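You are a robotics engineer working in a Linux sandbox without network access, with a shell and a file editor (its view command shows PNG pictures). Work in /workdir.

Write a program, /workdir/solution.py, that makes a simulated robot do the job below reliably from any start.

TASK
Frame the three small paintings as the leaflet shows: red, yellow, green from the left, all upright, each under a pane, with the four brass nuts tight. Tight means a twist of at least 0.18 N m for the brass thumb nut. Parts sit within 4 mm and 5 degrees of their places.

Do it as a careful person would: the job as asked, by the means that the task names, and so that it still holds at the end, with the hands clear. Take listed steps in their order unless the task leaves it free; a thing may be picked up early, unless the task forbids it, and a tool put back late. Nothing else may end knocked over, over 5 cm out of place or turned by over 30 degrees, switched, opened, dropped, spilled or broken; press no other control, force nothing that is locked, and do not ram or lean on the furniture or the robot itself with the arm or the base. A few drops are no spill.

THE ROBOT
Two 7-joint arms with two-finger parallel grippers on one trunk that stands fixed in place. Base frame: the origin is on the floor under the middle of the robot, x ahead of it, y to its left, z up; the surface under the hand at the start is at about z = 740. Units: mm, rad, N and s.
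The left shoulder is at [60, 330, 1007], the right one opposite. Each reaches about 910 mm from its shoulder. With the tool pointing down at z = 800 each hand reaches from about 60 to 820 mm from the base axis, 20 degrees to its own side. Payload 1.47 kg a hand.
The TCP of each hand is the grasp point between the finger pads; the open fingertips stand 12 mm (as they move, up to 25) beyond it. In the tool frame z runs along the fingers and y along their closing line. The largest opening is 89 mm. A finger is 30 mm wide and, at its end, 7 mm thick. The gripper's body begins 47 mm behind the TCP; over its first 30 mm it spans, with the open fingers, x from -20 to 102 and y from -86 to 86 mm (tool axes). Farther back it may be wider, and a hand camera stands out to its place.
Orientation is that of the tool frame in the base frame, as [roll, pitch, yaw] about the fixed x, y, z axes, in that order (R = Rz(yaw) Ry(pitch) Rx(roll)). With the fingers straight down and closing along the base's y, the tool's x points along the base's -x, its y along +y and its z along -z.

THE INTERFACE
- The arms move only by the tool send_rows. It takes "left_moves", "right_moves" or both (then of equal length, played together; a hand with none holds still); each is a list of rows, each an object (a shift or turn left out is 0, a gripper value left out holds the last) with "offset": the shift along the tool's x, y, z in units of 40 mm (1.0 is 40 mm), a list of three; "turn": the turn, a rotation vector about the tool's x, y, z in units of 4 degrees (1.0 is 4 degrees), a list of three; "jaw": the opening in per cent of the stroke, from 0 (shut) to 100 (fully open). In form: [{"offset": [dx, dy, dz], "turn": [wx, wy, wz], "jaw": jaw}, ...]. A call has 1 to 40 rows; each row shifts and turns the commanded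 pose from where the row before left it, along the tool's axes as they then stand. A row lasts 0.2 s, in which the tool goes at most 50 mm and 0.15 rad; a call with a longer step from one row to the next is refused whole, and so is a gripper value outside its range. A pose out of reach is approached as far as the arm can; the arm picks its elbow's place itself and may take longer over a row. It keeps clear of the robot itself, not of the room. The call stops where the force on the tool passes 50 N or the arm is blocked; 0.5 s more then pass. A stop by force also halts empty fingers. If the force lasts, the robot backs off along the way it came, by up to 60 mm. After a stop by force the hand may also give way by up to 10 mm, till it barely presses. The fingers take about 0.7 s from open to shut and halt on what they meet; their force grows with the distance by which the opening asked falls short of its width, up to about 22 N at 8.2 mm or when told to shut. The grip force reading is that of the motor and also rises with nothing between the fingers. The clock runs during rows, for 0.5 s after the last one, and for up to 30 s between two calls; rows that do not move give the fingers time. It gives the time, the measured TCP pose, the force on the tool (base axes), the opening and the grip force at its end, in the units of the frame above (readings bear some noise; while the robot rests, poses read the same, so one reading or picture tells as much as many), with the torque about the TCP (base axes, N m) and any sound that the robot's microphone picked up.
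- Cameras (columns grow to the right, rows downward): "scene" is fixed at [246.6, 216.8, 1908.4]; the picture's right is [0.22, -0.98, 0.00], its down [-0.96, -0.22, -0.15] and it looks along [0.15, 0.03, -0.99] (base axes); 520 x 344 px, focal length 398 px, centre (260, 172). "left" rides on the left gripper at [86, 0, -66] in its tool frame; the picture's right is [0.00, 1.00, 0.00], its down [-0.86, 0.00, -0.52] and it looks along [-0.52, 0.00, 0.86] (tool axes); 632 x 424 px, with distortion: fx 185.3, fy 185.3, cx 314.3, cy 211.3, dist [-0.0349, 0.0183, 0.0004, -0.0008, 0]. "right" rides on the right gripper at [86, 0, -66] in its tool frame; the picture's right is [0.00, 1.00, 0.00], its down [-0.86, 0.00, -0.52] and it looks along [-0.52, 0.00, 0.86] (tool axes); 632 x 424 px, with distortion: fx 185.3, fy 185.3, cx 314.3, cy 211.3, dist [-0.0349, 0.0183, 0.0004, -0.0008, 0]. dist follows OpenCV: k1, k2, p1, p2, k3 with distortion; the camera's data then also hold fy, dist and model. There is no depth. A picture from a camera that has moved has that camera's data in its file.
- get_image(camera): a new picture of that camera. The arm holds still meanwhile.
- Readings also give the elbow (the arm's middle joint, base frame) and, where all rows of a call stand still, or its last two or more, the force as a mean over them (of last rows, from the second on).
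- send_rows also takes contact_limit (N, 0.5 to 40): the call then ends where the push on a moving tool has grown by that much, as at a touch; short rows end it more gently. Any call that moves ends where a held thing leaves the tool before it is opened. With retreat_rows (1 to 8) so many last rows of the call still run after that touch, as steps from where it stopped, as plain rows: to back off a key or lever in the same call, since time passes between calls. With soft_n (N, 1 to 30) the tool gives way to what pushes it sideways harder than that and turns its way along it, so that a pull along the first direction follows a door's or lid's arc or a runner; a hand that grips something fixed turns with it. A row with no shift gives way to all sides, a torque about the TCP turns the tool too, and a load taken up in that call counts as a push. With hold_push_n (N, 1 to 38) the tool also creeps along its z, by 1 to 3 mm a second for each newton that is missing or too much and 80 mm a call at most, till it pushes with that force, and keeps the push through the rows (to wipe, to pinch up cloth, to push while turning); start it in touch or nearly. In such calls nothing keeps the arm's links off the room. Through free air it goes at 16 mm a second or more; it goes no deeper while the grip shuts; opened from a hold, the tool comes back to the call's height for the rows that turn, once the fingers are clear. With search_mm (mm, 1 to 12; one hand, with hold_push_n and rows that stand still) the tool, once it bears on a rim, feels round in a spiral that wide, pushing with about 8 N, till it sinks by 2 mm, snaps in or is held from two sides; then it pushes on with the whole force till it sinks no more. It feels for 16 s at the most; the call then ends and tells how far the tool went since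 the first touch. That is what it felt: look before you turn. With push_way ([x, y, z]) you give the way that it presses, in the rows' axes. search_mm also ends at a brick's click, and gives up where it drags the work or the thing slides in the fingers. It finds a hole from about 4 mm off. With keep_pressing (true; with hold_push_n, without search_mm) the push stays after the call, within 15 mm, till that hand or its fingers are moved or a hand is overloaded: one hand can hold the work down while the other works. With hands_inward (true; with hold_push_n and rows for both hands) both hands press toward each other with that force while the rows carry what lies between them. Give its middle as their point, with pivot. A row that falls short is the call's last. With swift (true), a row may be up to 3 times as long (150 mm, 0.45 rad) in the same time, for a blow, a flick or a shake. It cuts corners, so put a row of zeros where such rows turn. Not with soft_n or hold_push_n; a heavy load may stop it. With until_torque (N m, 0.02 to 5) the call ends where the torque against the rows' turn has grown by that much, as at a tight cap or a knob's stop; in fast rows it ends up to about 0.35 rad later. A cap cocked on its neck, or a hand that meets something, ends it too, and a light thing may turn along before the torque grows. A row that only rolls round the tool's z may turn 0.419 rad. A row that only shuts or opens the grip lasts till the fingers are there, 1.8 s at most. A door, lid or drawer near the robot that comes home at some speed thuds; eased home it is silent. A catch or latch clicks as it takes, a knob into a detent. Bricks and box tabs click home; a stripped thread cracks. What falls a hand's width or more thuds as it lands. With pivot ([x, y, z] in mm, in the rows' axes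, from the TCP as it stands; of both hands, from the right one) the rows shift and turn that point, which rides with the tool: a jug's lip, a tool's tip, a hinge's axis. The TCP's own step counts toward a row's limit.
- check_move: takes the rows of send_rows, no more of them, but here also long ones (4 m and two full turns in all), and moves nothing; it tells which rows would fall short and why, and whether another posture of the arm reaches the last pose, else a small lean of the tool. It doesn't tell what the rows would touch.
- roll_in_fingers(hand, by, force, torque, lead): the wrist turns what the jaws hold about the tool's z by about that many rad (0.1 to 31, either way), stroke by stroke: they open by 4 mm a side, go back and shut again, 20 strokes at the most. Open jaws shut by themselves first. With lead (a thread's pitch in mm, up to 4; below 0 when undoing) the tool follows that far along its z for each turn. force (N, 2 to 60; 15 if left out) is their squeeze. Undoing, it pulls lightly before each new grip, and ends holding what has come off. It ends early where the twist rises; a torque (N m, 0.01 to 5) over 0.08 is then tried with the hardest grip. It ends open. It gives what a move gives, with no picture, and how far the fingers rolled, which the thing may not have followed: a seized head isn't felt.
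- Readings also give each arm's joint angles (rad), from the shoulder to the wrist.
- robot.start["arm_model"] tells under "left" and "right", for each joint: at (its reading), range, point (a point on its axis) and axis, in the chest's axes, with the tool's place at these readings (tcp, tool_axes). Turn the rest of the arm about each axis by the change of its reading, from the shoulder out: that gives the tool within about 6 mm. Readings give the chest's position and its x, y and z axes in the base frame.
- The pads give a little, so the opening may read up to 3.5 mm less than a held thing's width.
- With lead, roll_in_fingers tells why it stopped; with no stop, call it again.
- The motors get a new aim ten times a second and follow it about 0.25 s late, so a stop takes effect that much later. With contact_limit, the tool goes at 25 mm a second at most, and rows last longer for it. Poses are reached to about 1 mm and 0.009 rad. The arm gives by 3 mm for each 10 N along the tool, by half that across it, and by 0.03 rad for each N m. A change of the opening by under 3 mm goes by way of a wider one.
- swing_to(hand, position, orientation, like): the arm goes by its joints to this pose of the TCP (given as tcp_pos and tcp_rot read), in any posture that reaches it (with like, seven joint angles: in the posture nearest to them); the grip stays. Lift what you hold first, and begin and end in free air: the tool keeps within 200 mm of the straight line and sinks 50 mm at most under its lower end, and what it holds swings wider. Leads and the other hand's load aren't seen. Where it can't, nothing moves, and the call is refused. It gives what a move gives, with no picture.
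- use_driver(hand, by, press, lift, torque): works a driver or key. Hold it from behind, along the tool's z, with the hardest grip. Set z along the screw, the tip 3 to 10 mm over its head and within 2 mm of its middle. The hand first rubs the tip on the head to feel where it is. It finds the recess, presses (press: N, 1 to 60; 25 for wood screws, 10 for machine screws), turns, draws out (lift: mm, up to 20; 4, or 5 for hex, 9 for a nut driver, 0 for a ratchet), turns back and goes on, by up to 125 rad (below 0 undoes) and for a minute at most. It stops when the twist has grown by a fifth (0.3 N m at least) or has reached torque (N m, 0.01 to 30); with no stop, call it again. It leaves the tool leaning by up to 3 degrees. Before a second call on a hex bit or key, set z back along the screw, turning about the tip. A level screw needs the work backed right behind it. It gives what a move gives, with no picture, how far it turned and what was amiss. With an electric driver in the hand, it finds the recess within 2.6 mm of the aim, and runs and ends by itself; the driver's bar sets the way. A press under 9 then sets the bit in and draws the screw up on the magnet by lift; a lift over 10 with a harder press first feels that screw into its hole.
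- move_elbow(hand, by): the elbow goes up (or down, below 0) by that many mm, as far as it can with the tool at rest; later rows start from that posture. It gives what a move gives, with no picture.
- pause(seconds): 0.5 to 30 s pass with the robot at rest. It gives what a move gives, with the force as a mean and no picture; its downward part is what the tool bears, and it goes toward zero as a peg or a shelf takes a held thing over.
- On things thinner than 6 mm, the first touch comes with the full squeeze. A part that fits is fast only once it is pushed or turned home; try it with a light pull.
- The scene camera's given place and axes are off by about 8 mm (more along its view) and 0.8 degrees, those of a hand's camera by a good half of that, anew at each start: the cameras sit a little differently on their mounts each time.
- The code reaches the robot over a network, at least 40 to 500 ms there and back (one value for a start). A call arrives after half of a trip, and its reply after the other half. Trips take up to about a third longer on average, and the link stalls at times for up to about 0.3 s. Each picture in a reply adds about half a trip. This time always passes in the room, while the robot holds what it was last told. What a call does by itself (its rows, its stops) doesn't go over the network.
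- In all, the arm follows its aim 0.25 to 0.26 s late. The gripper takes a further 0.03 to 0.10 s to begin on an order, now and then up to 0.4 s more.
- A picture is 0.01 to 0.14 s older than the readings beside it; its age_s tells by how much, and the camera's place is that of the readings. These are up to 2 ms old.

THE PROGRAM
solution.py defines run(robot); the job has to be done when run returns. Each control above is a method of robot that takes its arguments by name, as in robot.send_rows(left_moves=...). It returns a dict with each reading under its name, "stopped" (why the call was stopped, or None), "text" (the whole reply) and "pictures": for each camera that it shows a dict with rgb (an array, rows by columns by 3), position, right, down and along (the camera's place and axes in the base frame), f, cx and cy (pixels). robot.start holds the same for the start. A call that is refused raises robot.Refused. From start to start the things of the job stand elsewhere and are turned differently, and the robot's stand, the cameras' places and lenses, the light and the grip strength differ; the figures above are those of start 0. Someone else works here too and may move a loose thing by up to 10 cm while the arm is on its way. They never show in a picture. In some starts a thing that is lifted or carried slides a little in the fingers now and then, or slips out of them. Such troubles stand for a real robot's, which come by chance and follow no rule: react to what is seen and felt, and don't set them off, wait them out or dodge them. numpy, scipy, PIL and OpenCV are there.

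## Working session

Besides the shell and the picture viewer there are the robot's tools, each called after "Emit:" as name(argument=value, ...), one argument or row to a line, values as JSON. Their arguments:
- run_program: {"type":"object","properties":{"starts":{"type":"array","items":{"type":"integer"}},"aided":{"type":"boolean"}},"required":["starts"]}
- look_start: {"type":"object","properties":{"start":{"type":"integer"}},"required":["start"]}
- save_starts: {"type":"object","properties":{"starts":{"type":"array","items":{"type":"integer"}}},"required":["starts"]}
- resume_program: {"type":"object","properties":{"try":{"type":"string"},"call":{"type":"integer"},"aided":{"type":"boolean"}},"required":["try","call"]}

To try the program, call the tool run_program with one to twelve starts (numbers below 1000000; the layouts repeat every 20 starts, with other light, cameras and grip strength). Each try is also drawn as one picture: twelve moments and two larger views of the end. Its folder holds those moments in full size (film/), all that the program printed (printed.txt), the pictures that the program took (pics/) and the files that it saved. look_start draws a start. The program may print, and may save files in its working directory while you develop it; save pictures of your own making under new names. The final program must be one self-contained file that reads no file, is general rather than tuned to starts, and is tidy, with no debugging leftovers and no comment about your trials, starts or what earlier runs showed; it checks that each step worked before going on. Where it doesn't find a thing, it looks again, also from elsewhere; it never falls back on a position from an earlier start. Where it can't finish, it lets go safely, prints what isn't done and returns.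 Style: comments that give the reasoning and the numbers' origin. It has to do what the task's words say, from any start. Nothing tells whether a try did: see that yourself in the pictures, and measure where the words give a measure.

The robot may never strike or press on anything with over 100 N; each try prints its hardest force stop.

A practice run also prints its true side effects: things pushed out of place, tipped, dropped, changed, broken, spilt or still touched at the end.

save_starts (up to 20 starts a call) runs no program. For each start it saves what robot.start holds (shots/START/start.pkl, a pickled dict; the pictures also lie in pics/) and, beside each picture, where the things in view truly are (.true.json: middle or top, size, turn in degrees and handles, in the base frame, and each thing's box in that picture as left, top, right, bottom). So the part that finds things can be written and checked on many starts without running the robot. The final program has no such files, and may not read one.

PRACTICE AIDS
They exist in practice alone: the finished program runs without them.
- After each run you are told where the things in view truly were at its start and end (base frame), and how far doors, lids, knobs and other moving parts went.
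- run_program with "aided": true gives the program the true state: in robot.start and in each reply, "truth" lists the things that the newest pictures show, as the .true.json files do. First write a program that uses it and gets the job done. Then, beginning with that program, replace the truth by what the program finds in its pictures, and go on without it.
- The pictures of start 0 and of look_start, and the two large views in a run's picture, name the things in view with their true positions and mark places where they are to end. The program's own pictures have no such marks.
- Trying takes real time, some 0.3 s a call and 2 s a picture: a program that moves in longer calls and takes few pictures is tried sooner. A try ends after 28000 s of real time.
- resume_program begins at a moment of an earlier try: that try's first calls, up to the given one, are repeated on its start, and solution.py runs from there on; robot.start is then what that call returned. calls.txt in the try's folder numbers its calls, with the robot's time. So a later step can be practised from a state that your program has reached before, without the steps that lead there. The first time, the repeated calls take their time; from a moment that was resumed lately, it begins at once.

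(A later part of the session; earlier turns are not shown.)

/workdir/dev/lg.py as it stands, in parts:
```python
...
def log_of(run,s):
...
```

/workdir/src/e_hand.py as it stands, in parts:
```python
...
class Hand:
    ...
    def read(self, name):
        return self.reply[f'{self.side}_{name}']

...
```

```bash
cd /workdir && cat src/f_room.py dev/hook.py dev/tr.py dev/lg.py dev/ed.py
```

```text
# ---------------------------------------------------------------------------
# What is known of the table, and plans that fit into it
# ---------------------------------------------------------------------------

AREA = (180, -640), (960, 900)       # the part of the room that the hands can reach, and a little more


class Part:
    def __init__(self, shape, where):
        self.shape, self.pose = shape, where


class Seat:
    """Where a part belongs, in the frame's axes.

    entry   the height of the part's underside at which it first meets a rim or a stud
    lean_to   the way in which it may be pushed for its neighbours to have room
    """

    def __init__(self, shape, place, yaw, entry, lean_to=(0, 0, 0)):
        self.shape, self.pose, self.entry, self.lean_to = shape, pose(place, yaw), entry, np.array(lean_to)

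    def goals(self, frame):
        return [frame @ self.pose @ pose(yaw=turn) for turn in self.shape.turns]

    def holds(self, frame, where):
        """Is a part at this pose in the seat? The play allows about 2 mm at the corners."""
        mine = corners(where, self.shape.solid)
        return any(np.all(abs(corners(goal, self.shape.solid) - mine) < (3.5, 3.5, 2.5)) for goal in self.goals(frame))


# The leaflet's steps. Seen with the paintings upright, the frame's x runs to the right.
STEPS = [
    [Seat(shape, (k * PITCH, 0, POCKET_FLOOR), 0, FRAME_TOP) for k, shape in zip((-1, 0, 1), PAINTINGS)],
    [Seat(PANE, (k * PITCH, 0, POCKET_FLOOR + 6), 0, FRAME_TOP) for k in (-1, 0, 1)],
    [Seat(MOUNT, (0, 0, FRAME_TOP), 0, STUD_TOP)],
    [Seat(SHORT_RAIL, (k * 133, 0, MOUNT_TOP), 90, STUD_TOP, (k, 0, 0)) for k in (-1, 1)],
    [Seat(LONG_RAIL, (0, k * 60, MOUNT_TOP), 0, STUD_TOP - 7, (0, k, 0)) for k in (-1, 1)],
    [Seat(NUT, (x, y, RAIL_TOP), 0, STUD_TOP) for x, y in STUDS],
]


class Grip:
    """A way to hold a shape: the tool's pose in the part's axes."""

    def __init__(self, shape, rank, flip, lean):
        x, y, yaw, self.width = shape.holds[rank]
        self.lean = lean
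        self.tool = (pose((x, y, shape.size[2] - shape.depth), yaw + flip) @ pose(tilt=(0, lean, 0))
                     @ tool_pose(fingertip(self.width) * UP, 0))
        # A long rail's end shows in the picture only if it is the near one and lies under the camera.
        unseen_end = shape is LONG_RAIL and x * self.tool[0, 0] <= 0
        self.cost = 0.3 * np.hypot(x, y) / 10 + abs(lean) / 4 + 3 * unseen_end


def grips_of(shape):
    # A thin plate may be fetched with the tool leaning, which reaches 4 mm farther for each degree.
    leans = (0, -10, 10, -20, 20) if shape.holds is PLATE_HOLDS else (0,)
    return [Grip(shape, *way) for way in itertools.product(range(len(shape.holds)), (0, 180), leans)]


class Move:
    """One hand takes a part to a goal: its seat, or (seat None) a place to be picked up from again."""

    def __init__(self, cost, hand=None, grip=None, goal=None, seat=None):
        self.cost, self.hand, self.grip, self.goal, self.seat = cost, hand, grip, goal, seat


def cheapest(moves):
    return min(moves, key=lambda move: move.cost, default=Move(np.inf))


def clearance(points, where, solid):
    local = apply(inverse(where), points)
    return np.linalg.norm(np.maximum(np.maximum(solid[0] - local, local - solid[1]), 0), axis=1).min()


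class Room:
    def __init__(self, hands):
        self.hands = hands
        self.frame = self.leaflet = None
        self.loose = []          # parts that were seen lying about
        self.filled = []         # seats that have their part
        self.rests = []          # level places that a part was taken from
        self.sheet = self.bare = self.rim = None     # the table from above, its free cells, its outline

    def has(self, shape):
        return any(seat.shape is shape for seat in self.filled)

    def on_studs(self):
        return [seat for seat in self.filled if seat.pose[2, 3] >= FRAME_TOP]

    def covers(self, but=None):
        """The rails and nuts that are in place, as things that stand in a camera's way."""
        return [(self.frame @ seat.pose, seat.shape.solid) for seat in self.on_studs()
                if seat is not but and seat.shape is not MOUNT]

    def bare_edges(self):
        """The frame's own edges. In a filled pocket the plate's edge shows better, and would pass for the rim."""
        outline, *pockets = FRAME.edges
        return [outline] + [pocket for pocket, seat in zip(pockets, STEPS[0]) if seat not in self.filled]

    def is_built_in(self, shape, where):
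        """Is what looks like a loose part there one that is in its place already?"""
        middle = apply(where, [shape.size[2] / 2 * UP])
        return any(clearance(middle, self.frame @ seat.pose, seat.shape.solid) < 2
                   for seat in self.filled if seat.shape.colour == shape.colour)

    def frame_solids(self):
        top = max([FRAME_TOP] + [seat.pose[2, 3] + seat.shape.size[2] for seat in self.filled])
        return [box(290, 144, 0, top)] + [box(6, 6, 0, STUD_TOP, x, y) for x, y in STUDS]

    def clear_of_furniture(self, points):
        """Clear of the leaflet, and of the robot's stand with the feet of the arms?"""
        if self.leaflet is not None and clearance(points, self.leaflet, LEAFLET + [[-10, 0, 0], [0, 0, 0]]) == 0:
            return False
        return points[:, 0].min() > 135

    def pose_cost(self, hand, tool, width):
        """Infinite if the hand cannot work at this pose; above zero near its limits."""
        stretch = max(hand.stretch(tool), hand.stretch(pose(50 * UP) @ tool))
        wrist = abs(hand.wrist(tool)) + lean_of(tool @ DOWN) * 0.7
        if stretch > REACH or wrist > WRIST_RANGE:
            return np.inf
        if not self.clear_of_furniture(apply(tool, np.vstack([finger_points(width + 14), BODY_POINTS]))):
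            return np.inf
        return max(0, stretch - REACH + 12) / 6 + max(0, wrist - 100) / 20

    def grip_cost(self, hand, part, where, grip):
        """The same for gripping a part at `where`, with the room that the fingers have there."""
        tool = where @ grip.tool
        cost = grip.cost + self.pose_cost(hand, tool, grip.width)
        if np.isinf(cost):
            return cost
        points = apply(tool, np.vstack([finger_points(grip.width + 14), BODY_POINTS]))
        others = [(other.pose, other.shape.solid) for other in self.loose if other is not part]
        others += [(self.frame, solid) for solid in self.frame_solids()]
        gap = min(clearance(points, *other) for other in others)
        return cost + max(0, 6 - gap) * 1.5 + max(0, TABLE - points[:, 2].min())

    def seat_cost(self, hand, goal, grip, shape):
        """The same for putting a part into its seat; a nut is turned there in strokes of 140 degrees."""
        tool = goal @ grip.tool
        if shape is not NUT:
            return np.inf if grip.lean else self.pose_cost(hand, tool, grip.width)
        sweep = [self.pose_cost(hand, tool @ pose(yaw=turn), grip.width) for turn in range(0, 141, 20)]
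        return max(sweep) if hand.wrist(tool) > 0 else np.inf

    def seat_costs(self, seat, frame):
        """For each hand and grip the best way to seat the part."""
        return [cheapest(Move(self.seat_cost(hand, goal, grip, seat.shape), hand, grip, goal, seat)
                         for goal in seat.goals(frame))
                for hand in self.hands for grip in grips_of(seat.shape)]

    def moves_from(self, part, where, endings):
        for end in endings:
            if np.isfinite(end.cost):
                yield Move(end.cost + self.grip_cost(end.hand, part, where, end.grip),
                           end.hand, end.grip, end.goal, end.seat)

    def direct(self, part, seat):
        return cheapest(self.moves_from(part, part.pose, self.seat_costs(seat, self.frame)))

    def free_cells(self, but=None):
        free = self.bare.copy()
        for where, solid in [(part.pose, part.shape.solid) for part in self.loose if part is not but]:
            free[self.sheet.polygon(corners(where, solid + [[-6], [6]]))] = 0
        return free

    def resting_places(self, part, keep_free):
        """Level poses at which the part can be put down, the nearest to both arms first."""
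        free = self.free_cells(but=part)
        free[self.sheet.polygon(corners(self.frame, FRAME.solid + [[-12], [12]]))] = 0
        if keep_free is not None:
            free[self.sheet.polygon(keep_free)] = 0
        length, width, _ = part.shape.size
        # The fingers need 16 mm on the two sides that they hold; elsewhere 6 will do.
        length, width = (length + 32, width + 12) if part.shape.holds[0][2] else (length + 12, width + 32)
        places = []
        for yaw in range(0, 180, 30):
            score, _ = self.sheet.match([free], lambda x, y: 1.0 * within(x, y, length, width),
                                        np.hypot(length, width) / 2, [yaw])
            # The middle of a free patch is safer than its edge, so the patches are thinned first.
            fits = (score > 0.999).astype(np.uint8)
            depth = cv2.distanceTransform(fits, cv2.DIST_L2, 3)
            fits = (depth > 0) & (depth >= np.minimum(cv2.dilate(depth, np.ones((9, 9), np.uint8)), 4))
            _, first = np.unique(self.sheet.points[fits] // 24, axis=0, return_index=True)
            places += [pose(point, yaw) for point in self.sheet.points[fits][first]]
        if keep_free is None:
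            places += [rest.pose for rest in self.rests if np.array_equal(rest.shape.size[:2], part.shape.size[:2])
                       and all(apart(rest.pose, other.pose) > 70 for other in self.loose)]
        middle = pose((470, 0, 0))
        return sorted(places, key=lambda where: apart(where, middle) + 0.3 * apart(where, part.pose))

    def by_way_of_table(self, part, seat, starts=None, keep_free=None):
        """The best move to a resting place from which the part can then be seated.

        starts limits the hands and grips, as for a part that is already held.
        """
        starts = starts or [Move(self.grip_cost(hand, part, part.pose, grip), hand, grip)
                            for hand in self.hands for grip in grips_of(part.shape)]
        starts = sorted((move for move in starts if np.isfinite(move.cost)), key=lambda move: move.cost)[:8]
        endings = self.seat_costs(seat, self.frame) if seat else []
        found = []
        for place in self.resting_places(part, keep_free):
            for where in (place, place @ pose(yaw=180)):
                move = cheapest(Move(start.cost + self.grip_cost(start.hand, part, where, start.grip),
                                     start.hand, start.grip, where) for start in starts)
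                if seat and np.isfinite(move.cost):
                    move.cost += cheapest(self.moves_from(part, where, endings)).cost
                if np.isfinite(move.cost):
                    found.append(move)
            if len(found) > 24:
                break
        return cheapest(found)

    def plan(self, part, seat):
        move = self.direct(part, seat)
        if move.cost > 12:
            detour = self.by_way_of_table(part, seat)
            detour.cost += 12
            move = cheapest([move, detour])
        return move

    def workable(self, frame):
        """Can every empty seat be reached if the frame lies there? The nuts' are the hardest."""
        seats = [seat for step in STEPS[::-1] for seat in step if seat not in self.filled]
        return all(np.isfinite(cheapest(self.seat_costs(seat, frame)).cost) for seat in seats)

    def frame_shift(self):
        """The shortest slide of the frame over the bare table that makes it workable.

        Gives the shift, the corners of the ground that it sweeps, and the loose parts in the way.
        """
        free = self.bare.copy()
        # Beside a part the table was hidden from the cameras for some 15 mm.
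        for where, solid in [(part.pose, part.shape.solid) for part in self.loose] + [(self.frame, FRAME.solid)]:
            free[self.sheet.polygon(corners(where, solid + [[-16], [16]]))] = 1
        # It may overhang the table's edge by a little.
        free[self.sheet.polygon(widened(self.rim, 25)) & ~self.sheet.polygon(widened(self.rim, -8))] = 1
        options = []
        for shift in itertools.product(range(-130, 41, 10), range(-100, 101, 10), [0]):
            solid = FRAME.solid + [[-5], [5]]
            swept = np.vstack([corners(self.frame, solid), corners(pose(shift) @ self.frame, solid)])
            cells = self.sheet.polygon(swept)
            if np.count_nonzero(cells & (free == 0)) < 12:
                blocking = [part for part in self.loose
                            if (cells & self.sheet.polygon(corners(part.pose, part.shape.solid))).any()]
                options.append((np.linalg.norm(shift) + 80 * len(blocking), np.array(shift, float), swept, blocking))
        for _, shift, swept, blocking in sorted(options, key=lambda option: option[0]):
            # 5 mm short of the aim must do too, for the frame gives a little in the fingers.
            if shift.any() and self.workable(pose(shift - 5 * unit(shift)) @ self.frame):
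                return shift, swept, blocking
        raise Trouble('there is no place for the frame at which the hands reach all of it')


def widened(outline, by):
    """A convex outline with its corners moved out along both axes."""
    return outline + by * np.sign(outline - (outline.min(0) + outline.max(0)) / 2)


# ======================= development hook (not part of the final program) =======================
import pickle, time, traceback, sys, functools
np.set_printoptions(precision=2, suppress=True, linewidth=220)
LOG = []; TRUTH = {}; STATE = dict(job=None, depth=0, stack=[], troubles=0); LIMIT = 2100; TROUBLES = 4
NAMES = {'frame back': FRAME, 'window mount': MOUNT, 'acrylic pane': PANE, 'brass thumb nut': NUT, 'short frame rail': SHORT_RAIL,
         'long frame rail': LONG_RAIL, **{p.name: p for p in PAINTINGS}}
LINES = []
def say(*a):
    job = STATE['job']; t = max(h.reply['clock'] for h in job.hands) if job else 0
    LINES.append('%6.1f ' % t + '  ' * len(STATE['stack']) + ' '.join(str(x) for x in a))
def P(w): return '(%.1f %.1f %.1f y%.1f t%.1f)' % (*w[:3, 3], yaw_of(w), lean_of(w))
def vs(shape, w):
    ts = [t for t in (LOG[-1]['truth'] or []) if NAMES.get(t['name']) is shape] if LOG else []
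    if not ts: return ''
    c = apply(w, (25 if shape is FRAME else shape.size[2] / 2) * UP); t = min(ts, key=lambda t: np.linalg.norm(c - t['centre']))
    m = 360 if shape in PAINTINGS else 180
    return 'TRUE-ERR %s yaw %.1f tilt %d' % ((c - t['centre']).round(1), 0 if shape is NUT else (yaw_of(w) - t['yaw'] + m / 2) % m - m / 2, t['tilt'])
def safely(f, *a):
    try: return f(*a)
    except Exception as e: return 'HOOK ERROR %r' % e
def wrap(cls, name, before=None, after=None):
    f = getattr(cls, name)
    @functools.wraps(f)
    def g(self, *a, **k):
        if before: say(name, safely(before, self, *a))
        STATE['stack'].append(name)
        try: r = f(self, *a, **k)
        except Trouble as e:
            if not hasattr(e, 'told'): e.told = say('TROUBLE', e); STATE['troubles'] += 1
            raise
        finally: STATE['stack'].pop()
        if after:
            m = safely(after, self, r, *a)
            if m is not None: say(name, '->', m)
        return r
    setattr(cls, name, g)
def _view(self):
    if self.reply['clock'] > LIMIT or STATE['troubles'] > TROUBLES: raise KeyboardInterrupt('dev limit')
    r = self.robot.get_image(camera=self.side); pic = r['pictures'][self.side]
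    v = View(pic, self.camera, self.tool(), self.read('width')); job = STATE['job']
    LOG.append(dict(side=self.side, pic={k: x for k, x in pic.items() if k != 'rgb'}, tool=self.tool(), width=self.read('width'), truth=r.get('truth'),
                    stack=list(STATE['stack']), corr=self.camera.correction.copy(), off=self.camera.offset(), frame=job.room.frame,
                    held=(self.part.shape.name, self.held.copy()) if self.part else None, filled=[(s.shape.name, s.pose) for s in job.room.filled],
                    loose=[(p.shape.name, p.pose) for p in job.room.loose], leaflet=job.room.leaflet))
    v.number = len(LOG)
    return v
Hand.view = _view
_refine = refine
def refine(fits, views, radii=(6, 4, 2.5, 1.5, 1.0), camera=None):
    f = _refine(fits, views, radii, camera)
    if STATE['stack'] and STATE['stack'][-1] in ('pick', 'sight', 'track_frame', 'locate_frame', 'sits'):
        d = inverse(f.start) @ f.pose
        say('fit', f.edges[0].material, '#', [v.number for v in views], 'sup %.2f n %d' % (f.support, f.count), 'moved', d[:3, 3], turn_of(d), ' '.join('%d/%d' % (g.count, g.seen) for g in fits[1:]))
    return f
_measure = measure
def measure(shape, views, guess, screens):
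    f = _measure(shape, views, guess, screens); say('measure #', [v.number for v in views], P(f.pose), 'sup %.2f n %d' % (f.support, f.count), vs(shape, f.pose)); return f
_send = Hand.send
def send(self, rows, **o):
    try: return _send(self, rows, **o)
    finally:
        j = self.read('joint angles'); st = self.reply['stopped']
        extra = [l for l in self.reply['text'].split('\n') if any(w in l for w in ('sound', 'hear', 'leant', 'short'))]
        if (st and 'as much as was asked' not in st) or extra or abs(j[6]) > 2.85 and self.reply['clock'] > 15: say('!!', self.side, st, extra, j, P(self.tool() @ DOWN))
Hand.send = send
_align = Hand.align
def align(self, goal, points, *a, **k):
    t = self.reply['clock']; _align(self, goal, points, *a, **k); e = inverse(goal) @ self.tool()
    say('align %.1fs' % (self.reply['clock'] - t), 'miss %.2f' % np.linalg.norm(apply(goal, points) - apply(self.tool(), points), axis=1).max(), e[:3, 3], turn_of(e))
Hand.align = align
wrap(Hand, 'feel', after=lambda s, r, way, force: 'left %.1f of %.1f tips %.1f part %s F %s T %s %s' % (r, np.linalg.norm(way), s.tips(), (s.tool() @ s.held)[:3, 3].round(1) if s.part else '', s.read('wrist_force'), s.read('torque'), 'stop' if s.reply['stopped'] else ''))
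wrap(Hand, 'jaw', after=lambda s, r, w: '%.0f: w %.1f f %.0f tips %.1f F %s' % (w, s.read('width'), s.read('gripper_force'), s.tips(), s.read('wrist_force')))
wrap(Job, 'calibrate', lambda s, h, b: h.side, lambda s, r, h, b: '%s %s %s %s' % (h.camera.correction[:3, 3], turn_of(h.camera.correction), P(s.room.frame), vs(FRAME, s.room.frame)))
wrap(Job, 'feel_height', None, lambda s, r, h, v: '%s %s %s' % (h.camera.correction[:3, 3], P(s.room.frame), vs(FRAME, s.room.frame)))
wrap(Job, 'survey', None, lambda s, r: 'leaflet %s ' % P(s.room.leaflet) + ' '.join(p.shape.name[:5] + P(p.pose) for p in s.room.loose))
wrap(Job, 'track_frame', None, lambda s, r, *a, **k: '%s %s %s' % (r, P(s.room.frame), vs(FRAME, s.room.frame)))
wrap(Hand, 'untwist', lambda s: '%s %s' % (s.side, s.read('joint angles')), lambda s, r: s.read('joint angles')[2] if s.twist() > 8 else None)
wrap(Job, 'search_frame', lambda s, h: h.side)
wrap(Job, 'locate_frame', lambda s, h: h.side)
wrap(Job, 'inspect', lambda s, h, p, *a: '%s %s %s' % (h.side, p.shape.name, P(p.pose)), lambda s, r, *a: None if r else 'NOT FOUND')
wrap(Job, 'search', lambda s, sh, near: sh.name)
wrap(Job, 'fill', lambda s, p, seat: '===== %s %s' % (p.shape.name, seat.pose[:3, 3]))
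wrap(Job, 'pick', lambda s, p, m: '%s cost %.1f grip %s goal %s %s j %s' % (m.hand.side, m.cost, P(m.grip.tool @ DOWN), P(m.goal), 'seat' if m.seat else 'RELAY', m.hand.read('joint angles')))
wrap(Job, 'set_down', lambda s, h, w: P(w))
wrap(Job, 'sight', None, lambda s, r, h, placed: '%s %s elbow %s' % (P(h.tool() @ h.held), vs(h.part.shape, h.tool() @ h.held), h.read('elbow')))
wrap(Job, 'insert', lambda s, *a: '')
wrap(Job, 'touch', None, lambda s, r, *a: '%.1f' % r)
wrap(Job, 'sits', None, lambda s, r, *a: r)
wrap(Job, 'bed_down', lambda s, *a: '')
wrap(Job, 'tighten', lambda s, *a: '')
wrap(Room, 'frame_shift', None, lambda s, r: '%s blocking %s' % (r[0], [p.shape.name for p in r[2]]))
_run = run
_init = Job.__init__
def __init(self, robot): _init(self, robot); STATE['job'] = self
Job.__init__ = __init
class Spy:
    def __init__(s, r): s.r = r
    def __getattr__(s, n): return getattr(s.r, n)
    def roll_in_fingers(s, **k):
        r = s.r.roll_in_fingers(**k); h = k['hand']
        say('roll', k['by'], r['stopped'], r.get('fingers rolled'), r.get('strokes'), r[h + '_tcp_pos'], r[h + '_joint angles'][6], r[h + '_width'],
            [l for l in r['text'].split('\n') if not l.startswith(('left_', 'right_', 'chest', 'clock', 'stopped', 'fingers', 'strokes', 'truth'))][:6])
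        return r
def run(robot):
    t0 = time.time()
    try: _run(Spy(robot))
    except BaseException: say(traceback.format_exc()); print(traceback.format_exc()[-300:])
    finally:
        say('END real %.0f s' % (time.time() - t0)); print(LINES[-1])
        open('trace.txt', 'w').write('\n'.join(LINES) + '\n'); pickle.dump(LOG, open('log.pkl', 'wb'))
import sys,re,glob
# tr.py run start [from to] [regex to keep | -regex to drop]
run,s=sys.argv[1:3]; a=sys.argv[3:]
t0,t1=(float(a[0]),float(a[1])) if len(a)>1 else (0,1e9); pat=a[-1] if len(a)%2 else '-align|fit dark|insert $|bed_down $'
out=[];last=None
for l in open(f'runs/{run}_start{s}/trace.txt'):
    try: t=float(l[:7])
    except: pass
    if not t0<=t<=t1: continue
    if pat[0]=='-' and re.search(pat[1:],l.rstrip('\n')) or pat[0]!='-' and not re.search(pat,l): continue
    l=re.sub(r' +',' ',l.strip()).replace('TRUE-ERR','E').replace('hand out of reach, approached as far as the arm can','OOR').replace(' (1 is at the shoulder)','').replace(' painting','').replace(' t0.0','').replace(' tilt 0','')
    l=re.sub(r' T \[.*?\]','',l); key=re.sub(r'[-\d.]+','',l)
    if key==last and '!!' in l: continue
    last=key; out.append(l[:190])
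n=70
print('\n'.join(out[:n])); 
if len(out)>n: print('...',len(out)-n,'more')
exec(open('dev/vt.py').read())
import pickle,glob,os
from PIL import Image
class FixCam(Camera):
    def offset(self): return self.off
def log_of(run,s):
    d=glob.glob(f'runs/{run}_start{s}')[0]
    L=pickle.load(open(d+'/log.pkl','rb'))
    fs=[f for f in sorted(glob.glob(d+'/pics/*.png'),key=lambda f:int(os.path.basename(f).split('_')[0])) if not os.path.basename(f).startswith('000_') and 'scene' not in f]
    last={}
    for l in L: last[l['side']]=l
    cams={}
    for side,l in last.items():
        c=FixCam(); c.correction=l['corr']; c.off=l['off']; cams[side]=c
    class Lazy(dict):
        def __missing__(s,k):
            if k=='view':
                s['view']=View(dict(s['pic'],rgb=np.array(Image.open(s['file']).convert('RGB'))),cams[s['side']],s['tool'],s['width']); return s['view']
            raise KeyError(k)
    out=[None]
    for k,(l,f) in enumerate(zip(L,fs)):
        assert l['side'] in f,(k,f)
        l=Lazy(l); l['file']=f; l['n']=k+1; out.append(l)
    return out,cams
def true_of(l,name): return [t for t in l['truth'] if t['name']==name]
def sub(f,a,b,n=1):
    s=open(f).read(); assert s.count(a)>=1,(f,a); open(f,'w').write(s.replace(a,b) if n==0 else s.replace(a,b,n))
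def between(f,a,b,new):
    s=open(f).read(); i=s.index(a); j=s.index(b,i+1) if b else len(s); open(f,'w').write(s[:i]+new+s[j:])
A,B,C,D,E,F,G,H=['src/%s.py'%n for n in 'a_geo b_shapes c_vision d_search e_hand f_room g_scout h_job'.split()]; K='dev/hook.py'
```

```bash
cd /workdir && python dev/tr.py 017 10 0 3000 'fill|pick|TROUBLE|feel|measure|frame_shift|set_down' | tail -45
```

```text
316.3 set_down (538.0 -24.0 740.0 y0.0)
325.4 feel -> left 8.4 of 16.0 tips 741.9 part [536.9 -23. 740.7] F [-0.4, -1.1, -0.6] stop
342.8 measure # [31, 32] (537.0 -23.3 740.0 y-0.2 t0.2) sup 1.00 n 144 E [0. 0.7 0. ] yaw -0.2
342.8 pick left cost 0.0 grip (0.0 0.0 24.8 y90.0) goal (660.4 127.4 754.0 y-4.7) seat j [0.543, 0.661, 0.01, 1.511, -0.007, 0.969, -1.018]
350.6 feel -> left -0.8 of 6.9 tips 744.0 part F [-1.3, -0.2, 0.1]
372.3 feel -> left 4.3 of 5.6 tips 766.8 part [659.3 128.2 765. ] F [-1.3, 0.4, 0.0] stop
379.1 feel -> left 1.8 of 5.3 tips 764.3 part [659.2 127.6 762.5] F [0.3, -0.1, 2.0]
387.4 feel -> left 5.7 of 14.0 tips 759.3 part F [0.1, 0.2, 0.8] stop
412.3 measure # [36, 37] (740.1 -361.8 754.1 y90.2 t0.6) sup 0.55 n 82 E [0.1 0.2 0.1] yaw 0.2
412.3 fill ===== pane [-82. 0. 20.]
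417.5 measure # [38, 39] (739.7 -361.8 753.5 y90.2 t0.5) sup 0.59 n 89 E [-0.4 0.2 -0.5] yaw 0.2
417.5 pick right cost 0.0 grip (0.0 0.0 22.8 y90.0) goal (496.4 140.8 760.0 y175.4) seat j [0.047, 0.763, -0.021, 1.312, 0.019, 1.065, 0.021]
426.0 feel -> left -0.3 of 7.1 tips 755.8 part F [0.7, 0.1, 0.4]
439.7 feel -> left 1.5 of 4.4 tips 764.0 part [496.6 140.2 765.5] F [0.8, 0.1, -0.3] stop
448.0 feel -> left 5.3 of 14.0 tips 763.4 part F [0.3, -0.2, 1.9] stop
466.0 measure # [43, 44] (739.9 -187.6 753.3 y-89.9 t0.4) sup 0.66 n 96 E [-0.2 0.4 -0.7] yaw 0.1
466.0 fill ===== pane [ 0. 0. 20.]
471.1 measure # [45, 46] (739.8 -187.7 753.6 y-90.0 t0.2) sup 0.70 n 107 E [-0.2 0.3 -0.4] yaw -0.0
471.1 pick right cost 0.3 grip (0.0 -10.0 22.8 y-90.0) goal (578.7 133.9 760.0 y-4.7) seat j [0.133, 0.784, -0.002, 1.278, 0.002, 1.079, 0.126]
478.4 feel -> left 0.8 of 7.1 tips 757.0 part F [0.2, 0.0, -0.1]
496.6 feel -> left 1.6 of 3.6 tips 764.2 part [578. 134.2 765.4] F [0.4, -0.5, 2.4]
505.0 feel -> left 5.9 of 14.0 tips 763.4 part F [1.1, -0.6, 0.8] stop
522.5 measure # [50, 51] (740.0 -274.8 753.8 y90.1 t0.4) sup 0.55 n 83 E [-0. 0.2 -0.2] yaw 0.1
522.5 fill ===== pane [82. 0. 20.]
528.8 measure # [52, 53] (739.8 -274.7 753.6 y90.0 t0.4) sup 0.56 n 85 E [-0.2 0.3 -0.4] yaw 0.0
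528.8 pick right cost 12.0 grip (0.0 0.0 22.8 y90.0) goal (538.0 -24.0 740.0 y180.0) RELAY j [0.157, 0.791, 0.014, 1.253, -0.007, 1.094, 0.166]
539.6 feel -> left -0.9 of 6.5 tips 755.3 part F [0.0, 0.2, -0.1]
544.7 set_down (538.0 -24.0 740.0 y180.0)
553.8 feel -> left 6.8 of 16.0 tips 740.0 part [537.8 -24.6 740. ] F [0.3, 0.3, 0.8] stop
566.6 measure # [55, 56] (537.6 -24.5 740.2 y179.8 t0.5) sup 0.48 n 73 E [-0.4 0.6 0.2] yaw -0.2
566.6 pick left cost 0.0 grip (0.0 0.0 22.8 y-90.0) goal (660.5 127.4 760.0 y175.3) seat j [0.447, 0.665, 0.136, 1.525, -0.105, 0.958, -0.958]
575.8 feel -> left -0.7 of 6.7 tips 741.8 part F [0.3, -0.4, 0.4]
593.4 feel -> left 1.7 of 3.8 tips 764.2 part [660. 127.8 764.3] F [0.0, 0.6, 0.7] stop
601.8 feel -> left 5.6 of 14.0 tips 763.4 part F [0.7, -0.6, -0.1] stop
601.8 fill ===== window mount [ 0. 0. 24.]
615.4 measure # [59, 60] (635.0 303.7 754.2 y0.0 t0.1) sup 1.00 n 405 E [0. 0.7 0.2] yaw 0.0
615.4 pick left cost 1.2 grip (-41.0 0.0 24.1 y90.0) goal (578.4 134.3 764.0 y-4.6) seat j [-0.051, 0.251, 0.089, 1.976, -0.028, 0.913, -1.492]
623.9 feel -> left -1.0 of 7.3 tips 753.7 part F [0.0, -0.2, -0.3]
646.1 feel -> left 1.8 of 30.0 tips 764.2 part [579.2 135.3 765. ] F [1.0, 0.0, -0.6] stop
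652.4 fill ===== short rail [-133. 0. 28.]
669.0 measure # [65, 66] (545.9 -433.8 739.9 y-0.7 t1.8) sup 0.86 n 207 E [-0.2 0.4 -0.1] yaw 0.3
669.0 pick right cost 0.0 grip (0.0 0.0 29.1 y180.0) goal (446.1 144.9 768.0 y85.4) seat j [-0.141, 0.173, 0.058, 2.183, -0.014, 0.789, -0.04]
678.9 feel -> left 6.1 of 13.2 tips 749.4 part F [-0.1, 0.5, -0.1] stop
680.0 TROUBLE the fingers met something beside the short rail
... 24 more
```

```bash
cd /workdir && for s in 0 4; do echo == $s; python dev/tr.py 017 $s 0 3000 'fill|TROUBLE|roll|END' | tail -22; done; ls runs/017_start10
```

```text
== 0
67.9 fill ===== red [-82. 0. 14.]
134.9 fill ===== yellow [ 0. 0. 14.]
181.9 fill ===== green [82. 0. 14.]
252.0 fill ===== pane [ 0. 0. 20.]
304.2 fill ===== pane [82. 0. 20.]
394.1 fill ===== pane [-82. 0. 20.]
435.7 fill ===== window mount [ 0. 0. 24.]
495.8 fill ===== short rail [-133. 0. 28.]
597.1 fill ===== short rail [133. 0. 28.]
655.9 fill ===== long rail [ 0. -60. 28.]
712.1 fill ===== long rail [ 0. 60. 28.]
770.8 fill ===== nut [-133. -60. 42.]
830.9 roll 25.0 None 19.722 7 [622.1, 240.0, 816.6] -2.957 37.8 []
893.0 roll 25.0 None 15.708 6 [622.7, 239.7, 814.7] -2.96 37.8 []
952.7 roll 25.0 the twist at the wrist rose to the torque asked for 7.854 5 [622.0, 240.7, 814.8] -0.665 38.6 []
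self.fill(*self.choose([seat for seat in step if seat not in self.room.filled]))
File "solution.py", line 1438, in fill
1005.9 END real 2065 s
== 4
75.6 fill ===== green [82. 0. 14.]
147.3 fill ===== red [-82. 0. 14.]
198.4 fill ===== yellow [ 0. 0. 14.]
275.4 fill ===== pane [-82. 0. 20.]
342.3 fill ===== pane [ 0. 0. 20.]
412.2 fill ===== pane [82. 0. 20.]
452.9 fill ===== window mount [ 0. 0. 24.]
510.9 fill ===== short rail [-133. 0. 28.]
561.7 fill ===== short rail [133. 0. 28.]
613.1 fill ===== long rail [ 0. -60. 28.]
674.5 fill ===== long rail [ 0. 60. 28.]
742.3 fill ===== nut [-133. -60. 42.]
797.1 TROUBLE the fingers met something beside the nut
797.1 fill ===== nut [-133. -60. 42.]
862.7 roll 25.0 None 19.548 7 [556.8, 219.5, 821.3] -2.686 38.6 []
930.5 roll 25.0 None 18.151 8 [556.9, 219.3, 817.9] -1.122 38.2 []
1013.2 roll 25.0 the twist at the wrist rose to the torque asked for 2.094 4 [556.9, 219.5, 818.3] -0.159 37.8 []
self.fill(*self.choose([seat for seat in step if seat not in self.room.filled]))
File "solution.py", line 1438, in fill
1044.3 END real 2100 s
calls.txt
film
film.png
log.pkl
pics
printed.txt
solution.py
trace.txt
```

```bash
cd /workdir && python dev/tr.py 017 10 650 3000 '-align|fit dark' | head -40;  python dev/tr.py 017 4 740 1050 '-fit dark' | head -60
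```

```text
652.4 fit ivory # [63, 64] sup 0.98 n 342 moved [-0.52 1.33 0.74] [-0.08 -0.01 -0.12]
652.4 sits -> True
652.4 fill ===== short rail [-133. 0. 28.]
652.4 inspect right short rail (546.0 -427.0 743.0 y-2.1)
669.0 measure # [65, 66] (545.9 -433.8 739.9 y-0.7 t1.8) sup 0.86 n 207 E [-0.2 0.4 -0.1] yaw 0.3
669.0 pick right cost 0.0 grip (0.0 0.0 29.1 y180.0) goal (446.1 144.9 768.0 y85.4) seat j [-0.141, 0.173, 0.058, 2.183, -0.014, 0.789, -0.04]
674.6 fit wood # [67] sup 0.83 n 84 moved [-0.13 -0.34 -0.21] [0.26 0.16 0.09]
678.9 feel -> left 6.1 of 13.2 tips 749.4 part F [-0.1, 0.5, -0.1] stop
680.0 TROUBLE the fingers met something beside the short rail
680.0 fill ===== short rail [-133. 0. 28.]
680.0 inspect right short rail (545.7 -434.2 739.7 y-0.6 t1.5)
692.9 measure # [68, 69] (546.0 -434.0 740.0 y-0.7 t2.3) sup 0.84 n 202 E [-0. 0.3 0. ] yaw 0.3
692.9 pick right cost 0.0 grip (0.0 0.0 29.1 y180.0) goal (446.1 144.9 768.0 y85.4) seat j [-0.291, 0.246, -0.037, 2.096, 0.016, 0.796, -0.325]
699.6 fit wood # [70] sup 0.75 n 76 moved [-0.14 -0.28 -0.23] [0.15 0.29 0.08]
703.8 feel -> left 6.0 of 12.4 tips 749.3 part F [0.5, -0.1, -0.1] stop
704.9 TROUBLE the fingers met something beside the short rail
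704.9 fill ===== short rail [-133. 0. 28.]
704.9 inspect right short rail (545.9 -434.3 739.8 y-0.6 t2.1)
717.8 measure # [71, 72] (546.0 -433.8 740.0 y-0.7 t1.9) sup 0.87 n 208 E [0. 0.4 0. ] yaw 0.3
717.8 pick right cost 0.0 grip (0.0 0.0 29.1 y180.0) goal (446.1 144.9 768.0 y85.4) seat j [-0.279, 0.255, -0.045, 2.08, 0.021, 0.808, -0.328]
723.8 fit wood # [73] sup 0.79 n 80 moved [-0.1 -0.2 -0.3] [0.17 0.14 0.13]
729.3 feel -> left 6.1 of 12.9 tips 749.4 part F [-0.4, -0.1, 0.4] stop
730.4 TROUBLE the fingers met something beside the short rail
730.4 fill ===== short rail [-133. 0. 28.]
730.4 inspect right short rail (545.9 -434.1 739.7 y-0.6 t1.8)
744.3 measure # [74, 75] (546.1 -433.9 740.4 y-0.6 t2.4) sup 0.83 n 200 E [0. 0.4 0.4] yaw 0.4
744.3 pick right cost 0.0 grip (0.0 0.0 29.1 y180.0) goal (446.1 144.9 768.0 y85.4) seat j [-0.271, 0.239, -0.061, 2.098, 0.024, 0.806, -0.335]
750.2 fit wood # [76] sup 0.81 n 82 moved [-0.07 -0.52 -0.24] [0.24 0.15 0.15]
755.6 feel -> left 5.9 of 12.5 tips 749.3 part F [-0.7, -0.2, 1.5] stop
756.7 TROUBLE the fingers met something beside the short rail
756.7 fill ===== short rail [-133. 0. 28.]
756.7 inspect right short rail (546.0 -434.4 740.2 y-0.5 t2.2)
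770.0 measure # [77, 78] (545.9 -434.0 739.7 y-0.7 t1.9) sup 0.86 n 207 E [-0.1 0.2 -0.3] yaw 0.3
770.0 pick right cost 0.0 grip (0.0 0.0 29.1 y180.0) goal (446.1 144.9 768.0 y85.4) seat j [-0.26, 0.246, -0.072, 2.098, 0.028, 0.798, -0.339]
775.7 fit wood # [79] sup 0.88 n 89 moved [-0.11 -0.02 -0.02] [0.21 0.12 0.13]
780.0 feel -> left 5.8 of 12.8 tips 749.3 part F [-0.7, -0.9, 2.0] stop
781.1 TROUBLE the fingers met something beside the short rail
781.1 fill ===== short rail [-133. 0. 28.]
781.1 inspect right short rail (545.8 -434.0 739.7 y-0.5 t1.7)
792.2 Traceback (most recent call last):
742.3 measure # [78, 79] (457.0 69.1 769.0 y14.0 t4.1) sup 0.65 n 250 E [-0.1 -0.4 0. ] yaw 0.0
742.3 fill ===== nut [-133. -60. 42.]
742.3 inspect left nut (310.0 -312.0 743.0 y0.0)
778.1 untwist left [0.829, 0.658, 0.55, 1.445, -0.365, 1.143, 1.438]
781.5 measure # [80, 81] (304.3 -311.9 740.6 y0.8 t3.5) sup 0.86 n 79 E [-0.3 0.1 0.6] yaw 0.0
781.5 pick left cost 0.0 grip (0.0 0.0 29.0 y180.0) goal (556.2 219.5 782.0 y44.2) seat j [1.276, 1.086, 0.005, 0.771, -0.005, 1.288, 1.281]
791.0 fit brass # [82] sup 0.67 n 31 moved [ 0.47 -0.06 -0.05] [ 0. -0.16 0.03]
793.9 align 2.9s miss 1.34 [-0.66 -0.09 -0.79] [ 0.05 0.21 -0.21]
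795.9 feel -> left 5.3 of 13.3 tips 749.4 part F [0.4, 1.3, 2.0] stop
797.1 TROUBLE the fingers met something beside the nut
797.1 fill ===== nut [-133. -60. 42.]
797.1 inspect left nut (304.7 -311.9 740.5 y0.8 t3.3)
833.5 measure # [83, 84] (304.8 -312.3 740.6 y4.5 t2.3) sup 0.88 n 81 E [-0. -0.1 0.6] yaw 0.0
833.5 pick left cost 0.0 grip (0.0 0.0 29.0 y180.0) goal (556.2 219.5 782.0 y44.2) seat j [1.274, 1.073, 0.017, 0.803, -0.016, 1.265, 1.3]
842.1 fit brass # [85] sup 0.76 n 35 moved [ 0.29 0.24 -0.06] [ 0.06 -0.1 -0.01]
845.0 align 2.9s miss 1.08 [-0.53 -0.31 -0.66] [-0.02 0.16 0.11]
847.0 feel -> left 4.4 of 13.2 tips 748.4 part F [-0.4, 0.4, 0.1] stop
848.4 jaw -> 0: w 25.5 f 28 tips 748.5 F [0.2, -1.2, 1.9]
849.8 insert
855.4 fit brass # [86] sup 0.70 n 23 moved [-0.09 0. -0.19] [ 0.19 -0.87 -0. ]
855.4 fit brass # [86] sup 0.74 n 25 moved [-3.03 0.06 -2.77] [ 0.22 0.59 -0.15]
855.4 fit brass # [86] sup 0.72 n 21 moved [-0.46 -0.06 -0. ] [ 0. -0. -0.05] 23/23 18/34 0/0 17/17 15/18
855.4 track_frame -> True (442.5 128.7 740.0 y-165.8) E [ 0.5 -0.3 -0. ] yaw 0.2
855.4 sight -> (522.4 187.9 810.5 y44.0 t1.1) E [ 0.4 -0.2 0.5] yaw 0.0 tilt 2 elbow [160.8, 280.8, 1283.7]
861.2 align 2.3s miss 0.21 [0.14 0.18 0.04] [-0.02 -0.21 -0.04]
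862.7 feel -> left 4.1 of 7.0 tips 797.8 part [556.2 219.4 789. ] F [0.1, -0.7, -2.6] stop
862.7 tighten
862.7 roll 25.0 None 19.548 7 [556.8, 219.5, 821.3] -2.686 38.6 []
930.5 roll 25.0 None 18.151 8 [556.9, 219.3, 817.9] -1.122 38.2 []
1013.2 roll 25.0 the twist at the wrist rose to the torque asked for 2.094 4 [556.9, 219.5, 818.3] -0.159 37.8 []
1042.2 align 1.2s miss 1.24 [ 0.38 0.7 -0.96] [ 0.32 -0.22 0.06]
1044.3 feel -> left 6.0 of 19.0 tips 795.8 part F [-0.1, 0.2, 1.3] stop
1044.3 Traceback (most recent call last):
File "solution.py", line 1805, in run
try: _run(Spy(robot))
~~~~^^^^^^^^^^^^
File "solution.py", line 1692, in run
job.do()
~~~~~~^^
File "solution.py", line 1403, in do
self.fill(*self.choose([seat for seat in step if seat not in self.room.filled]))
~~~~~~~~~^^^^^^^^^^^^^^^^^^^^^^^^^^^^^^^^^^^^^^^^^^^^^^^^^^^^^^^^^^^^^^^^^^^^^^^
File "solution.py", line 1726, in g
try: r = f(self, *a, **k)
~^^^^^^^^^^^^^^^
File "solution.py", line 1438, in fill
self.tighten(move.hand, seat)
~~~~~~~~~~~~^^^^^^^^^^^^^^^^^
File "solution.py", line 1726, in g
try: r = f(self, *a, **k)
~^^^^^^^^^^^^^^^
File "solution.py", line 1621, in tighten
excess = self.touch(hand, room.frame @ top, headroom=12) - top[2, 3]
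~~~~~~~~~~^^^^^^^^^^^^^^^^^^^^^^^^^^^^^^^^^^^^^
File "solution.py", line 1732, in g
m = after(self, r, *a, **k)
TypeError: <lambda>() got an unexpected keyword argument 'headroom'

1044.3 END real 2100 s
```

```bash
cd /workdir && cat > /tmp/a.py <<'E'
exec(open('dev/lg.py').read())
L,cams=log_of('017',10)
for t in L[66]['truth']: print(t['name'],t['centre'],t.get('size'),t['yaw'],t['tilt'])
print([(n,p[:3,3].round()) for n,p in L[66]['loose']])
ims=[cv2.resize(np.array(Image.open(L[n]['file']).convert('RGB')),None,fx=1.3,fy=1.3) for n in (66,67)]
Image.fromarray(np.hstack(ims)).save('view/t.png')
E
python /tmp/a.py
```

```text
frame back [578.0, 134.0, 765.0] [290.0, 144.0, 50.0] -5.0 0
red painting [497.0, 140.0, 757.0] [52.0, 76.0, 6.0] -5.0 0
acrylic pane [578.0, 135.0, 762.0] [52.0, 76.0, 4.0] -5.0 0
yellow painting [579.0, 134.0, 757.0] [52.0, 76.0, 6.0] -4.0 0
acrylic pane [661.0, 128.0, 762.0] [52.0, 76.0, 4.0] -5.0 0
green painting [660.0, 128.0, 757.0] [52.0, 76.0, 6.0] -5.0 0
acrylic pane [497.0, 140.0, 762.0] [52.0, 76.0, 4.0] -4.0 0
window mount [578.0, 135.0, 767.0] [290.0, 144.0, 4.0] -5.0 0
short frame rail [546.0, -434.0, 747.0] [144.0, 24.0, 14.0] -1.0 0
long frame rail [586.0, -504.0, 747.0] [290.0, 24.0, 14.0] 0.0 0
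short frame rail [672.0, -99.0, 753.0] [144.0, 24.0, 14.0] 150.0 7
long frame rail [635.0, 462.0, 761.0] [290.0, 24.0, 14.0] 0.0 0
brass thumb nut [557.0, -330.0, 753.0] [26.0, 25.0, 14.0] 90.0 0
brass thumb nut [557.0, -382.0, 753.0] [26.0, 25.0, 14.0] 90.0 0
brass thumb nut [505.0, -330.0, 753.0] [26.0, 25.0, 14.0] 90.0 0
brass thumb nut [442.0, -336.0, 747.0] [26.0, 25.0, 14.0] -57.0 0
[('long rail', array([ 586., -504.,  740.])), ('long rail', array([642., 464., 743.])), ('short rail', array([ 546., -427.,  743.])), ('short rail', array([669., -97., 743.])), ('nut', array([ 556., -380.,  743.])), ('nut', array([ 556., -326.,  743.])), ('nut', array([ 444., -322.,  743.])), ('nut', array([ 504., -326.,  743.]))]
```

View /workdir/view/t.png

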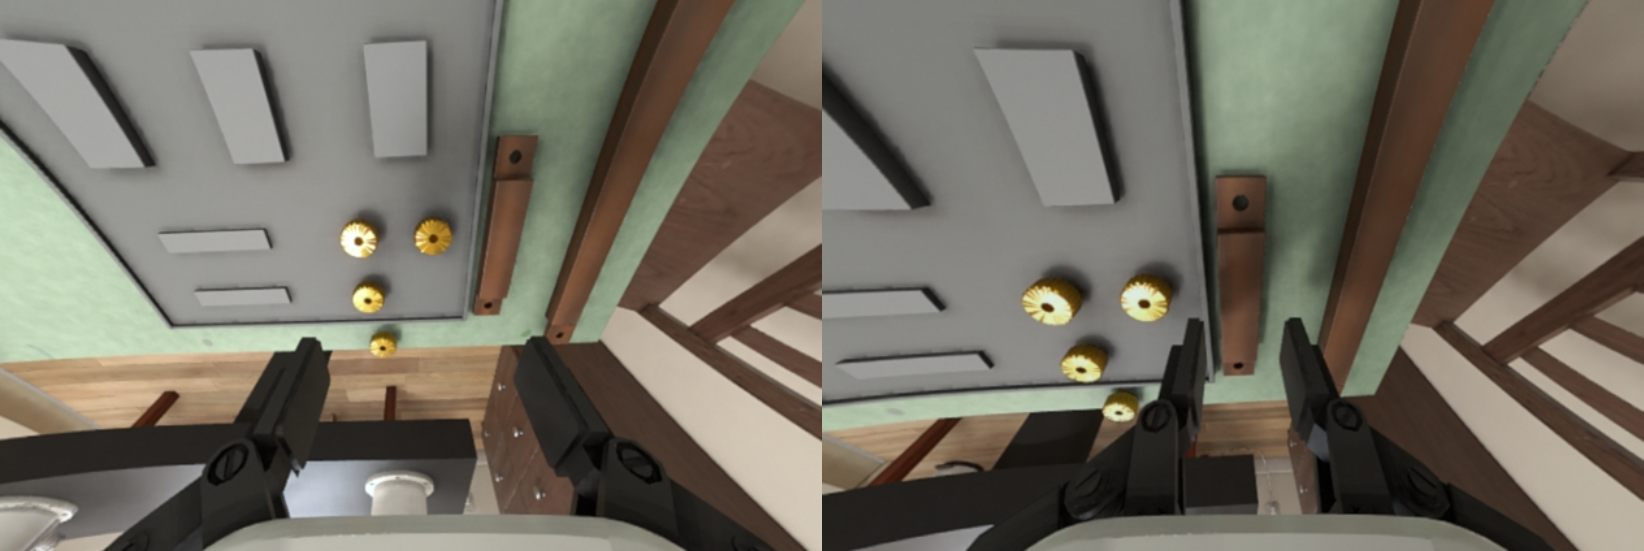

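```bash
cd /workdir && python dev/tr.py 017 15 0 3000 'TROUBLE|fill' ; python dev/tr.py 017 1 0 3000 'TROUBLE|!!'; python dev/tr.py 017 7 0 3000 'TROUBLE|!!'
```

```text
74.8 fill ===== green [82. 0. 14.]
138.8 fill ===== red [-82. 0. 14.]
186.6 fill ===== yellow [ 0. 0. 14.]
315.9 fill ===== pane [-82. 0. 20.]
427.6 fill ===== pane [82. 0. 20.]
509.6 fill ===== pane [ 0. 0. 20.]
577.7 fill ===== window mount [ 0. 0. 24.]
630.0 fill ===== short rail [-133. 0. 28.]
679.9 fill ===== short rail [133. 0. 28.]
735.1 fill ===== long rail [ 0. -60. 28.]
889.1 TROUBLE the long rail does not go into its place
901.8 fill ===== long rail [ 0. -60. 28.]
962.6 fill ===== long rail [ 0. 60. 28.]
980.6 TROUBLE no hand can bring the long rail to its place
980.6 fill ===== long rail [ 0. 60. 28.]
1066.9 fill ===== nut [-133. -60. 42.]
self.fill(*self.choose([seat for seat in step if seat not in self.room.filled]))
File "solution.py", line 1438, in fill
392.1 !! right stopped in row 7 (right hand): the held thing left the tool; the commanded pose is now the measured one [] [0.421, 0.621, 0.009, 1.56, 0.002, 0.962, 0.433] (618.2 -73.6 835.2 
392.1 TROUBLE the pane slipped out of the right hand
656.6 TROUBLE the window mount slipped out of the left hand
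666.1 !! left stopped in row 1 (left hand): the held thing left the tool; the commanded pose is now the measured one [] [-0.483, 0.37, 0.335, 2.159, -0.202, 0.646, -1.585] (542.7 403.7 786.1
666.1 TROUBLE the left hand met something on its way
161.8 TROUBLE the fingers did not close on the yellow as they should
```

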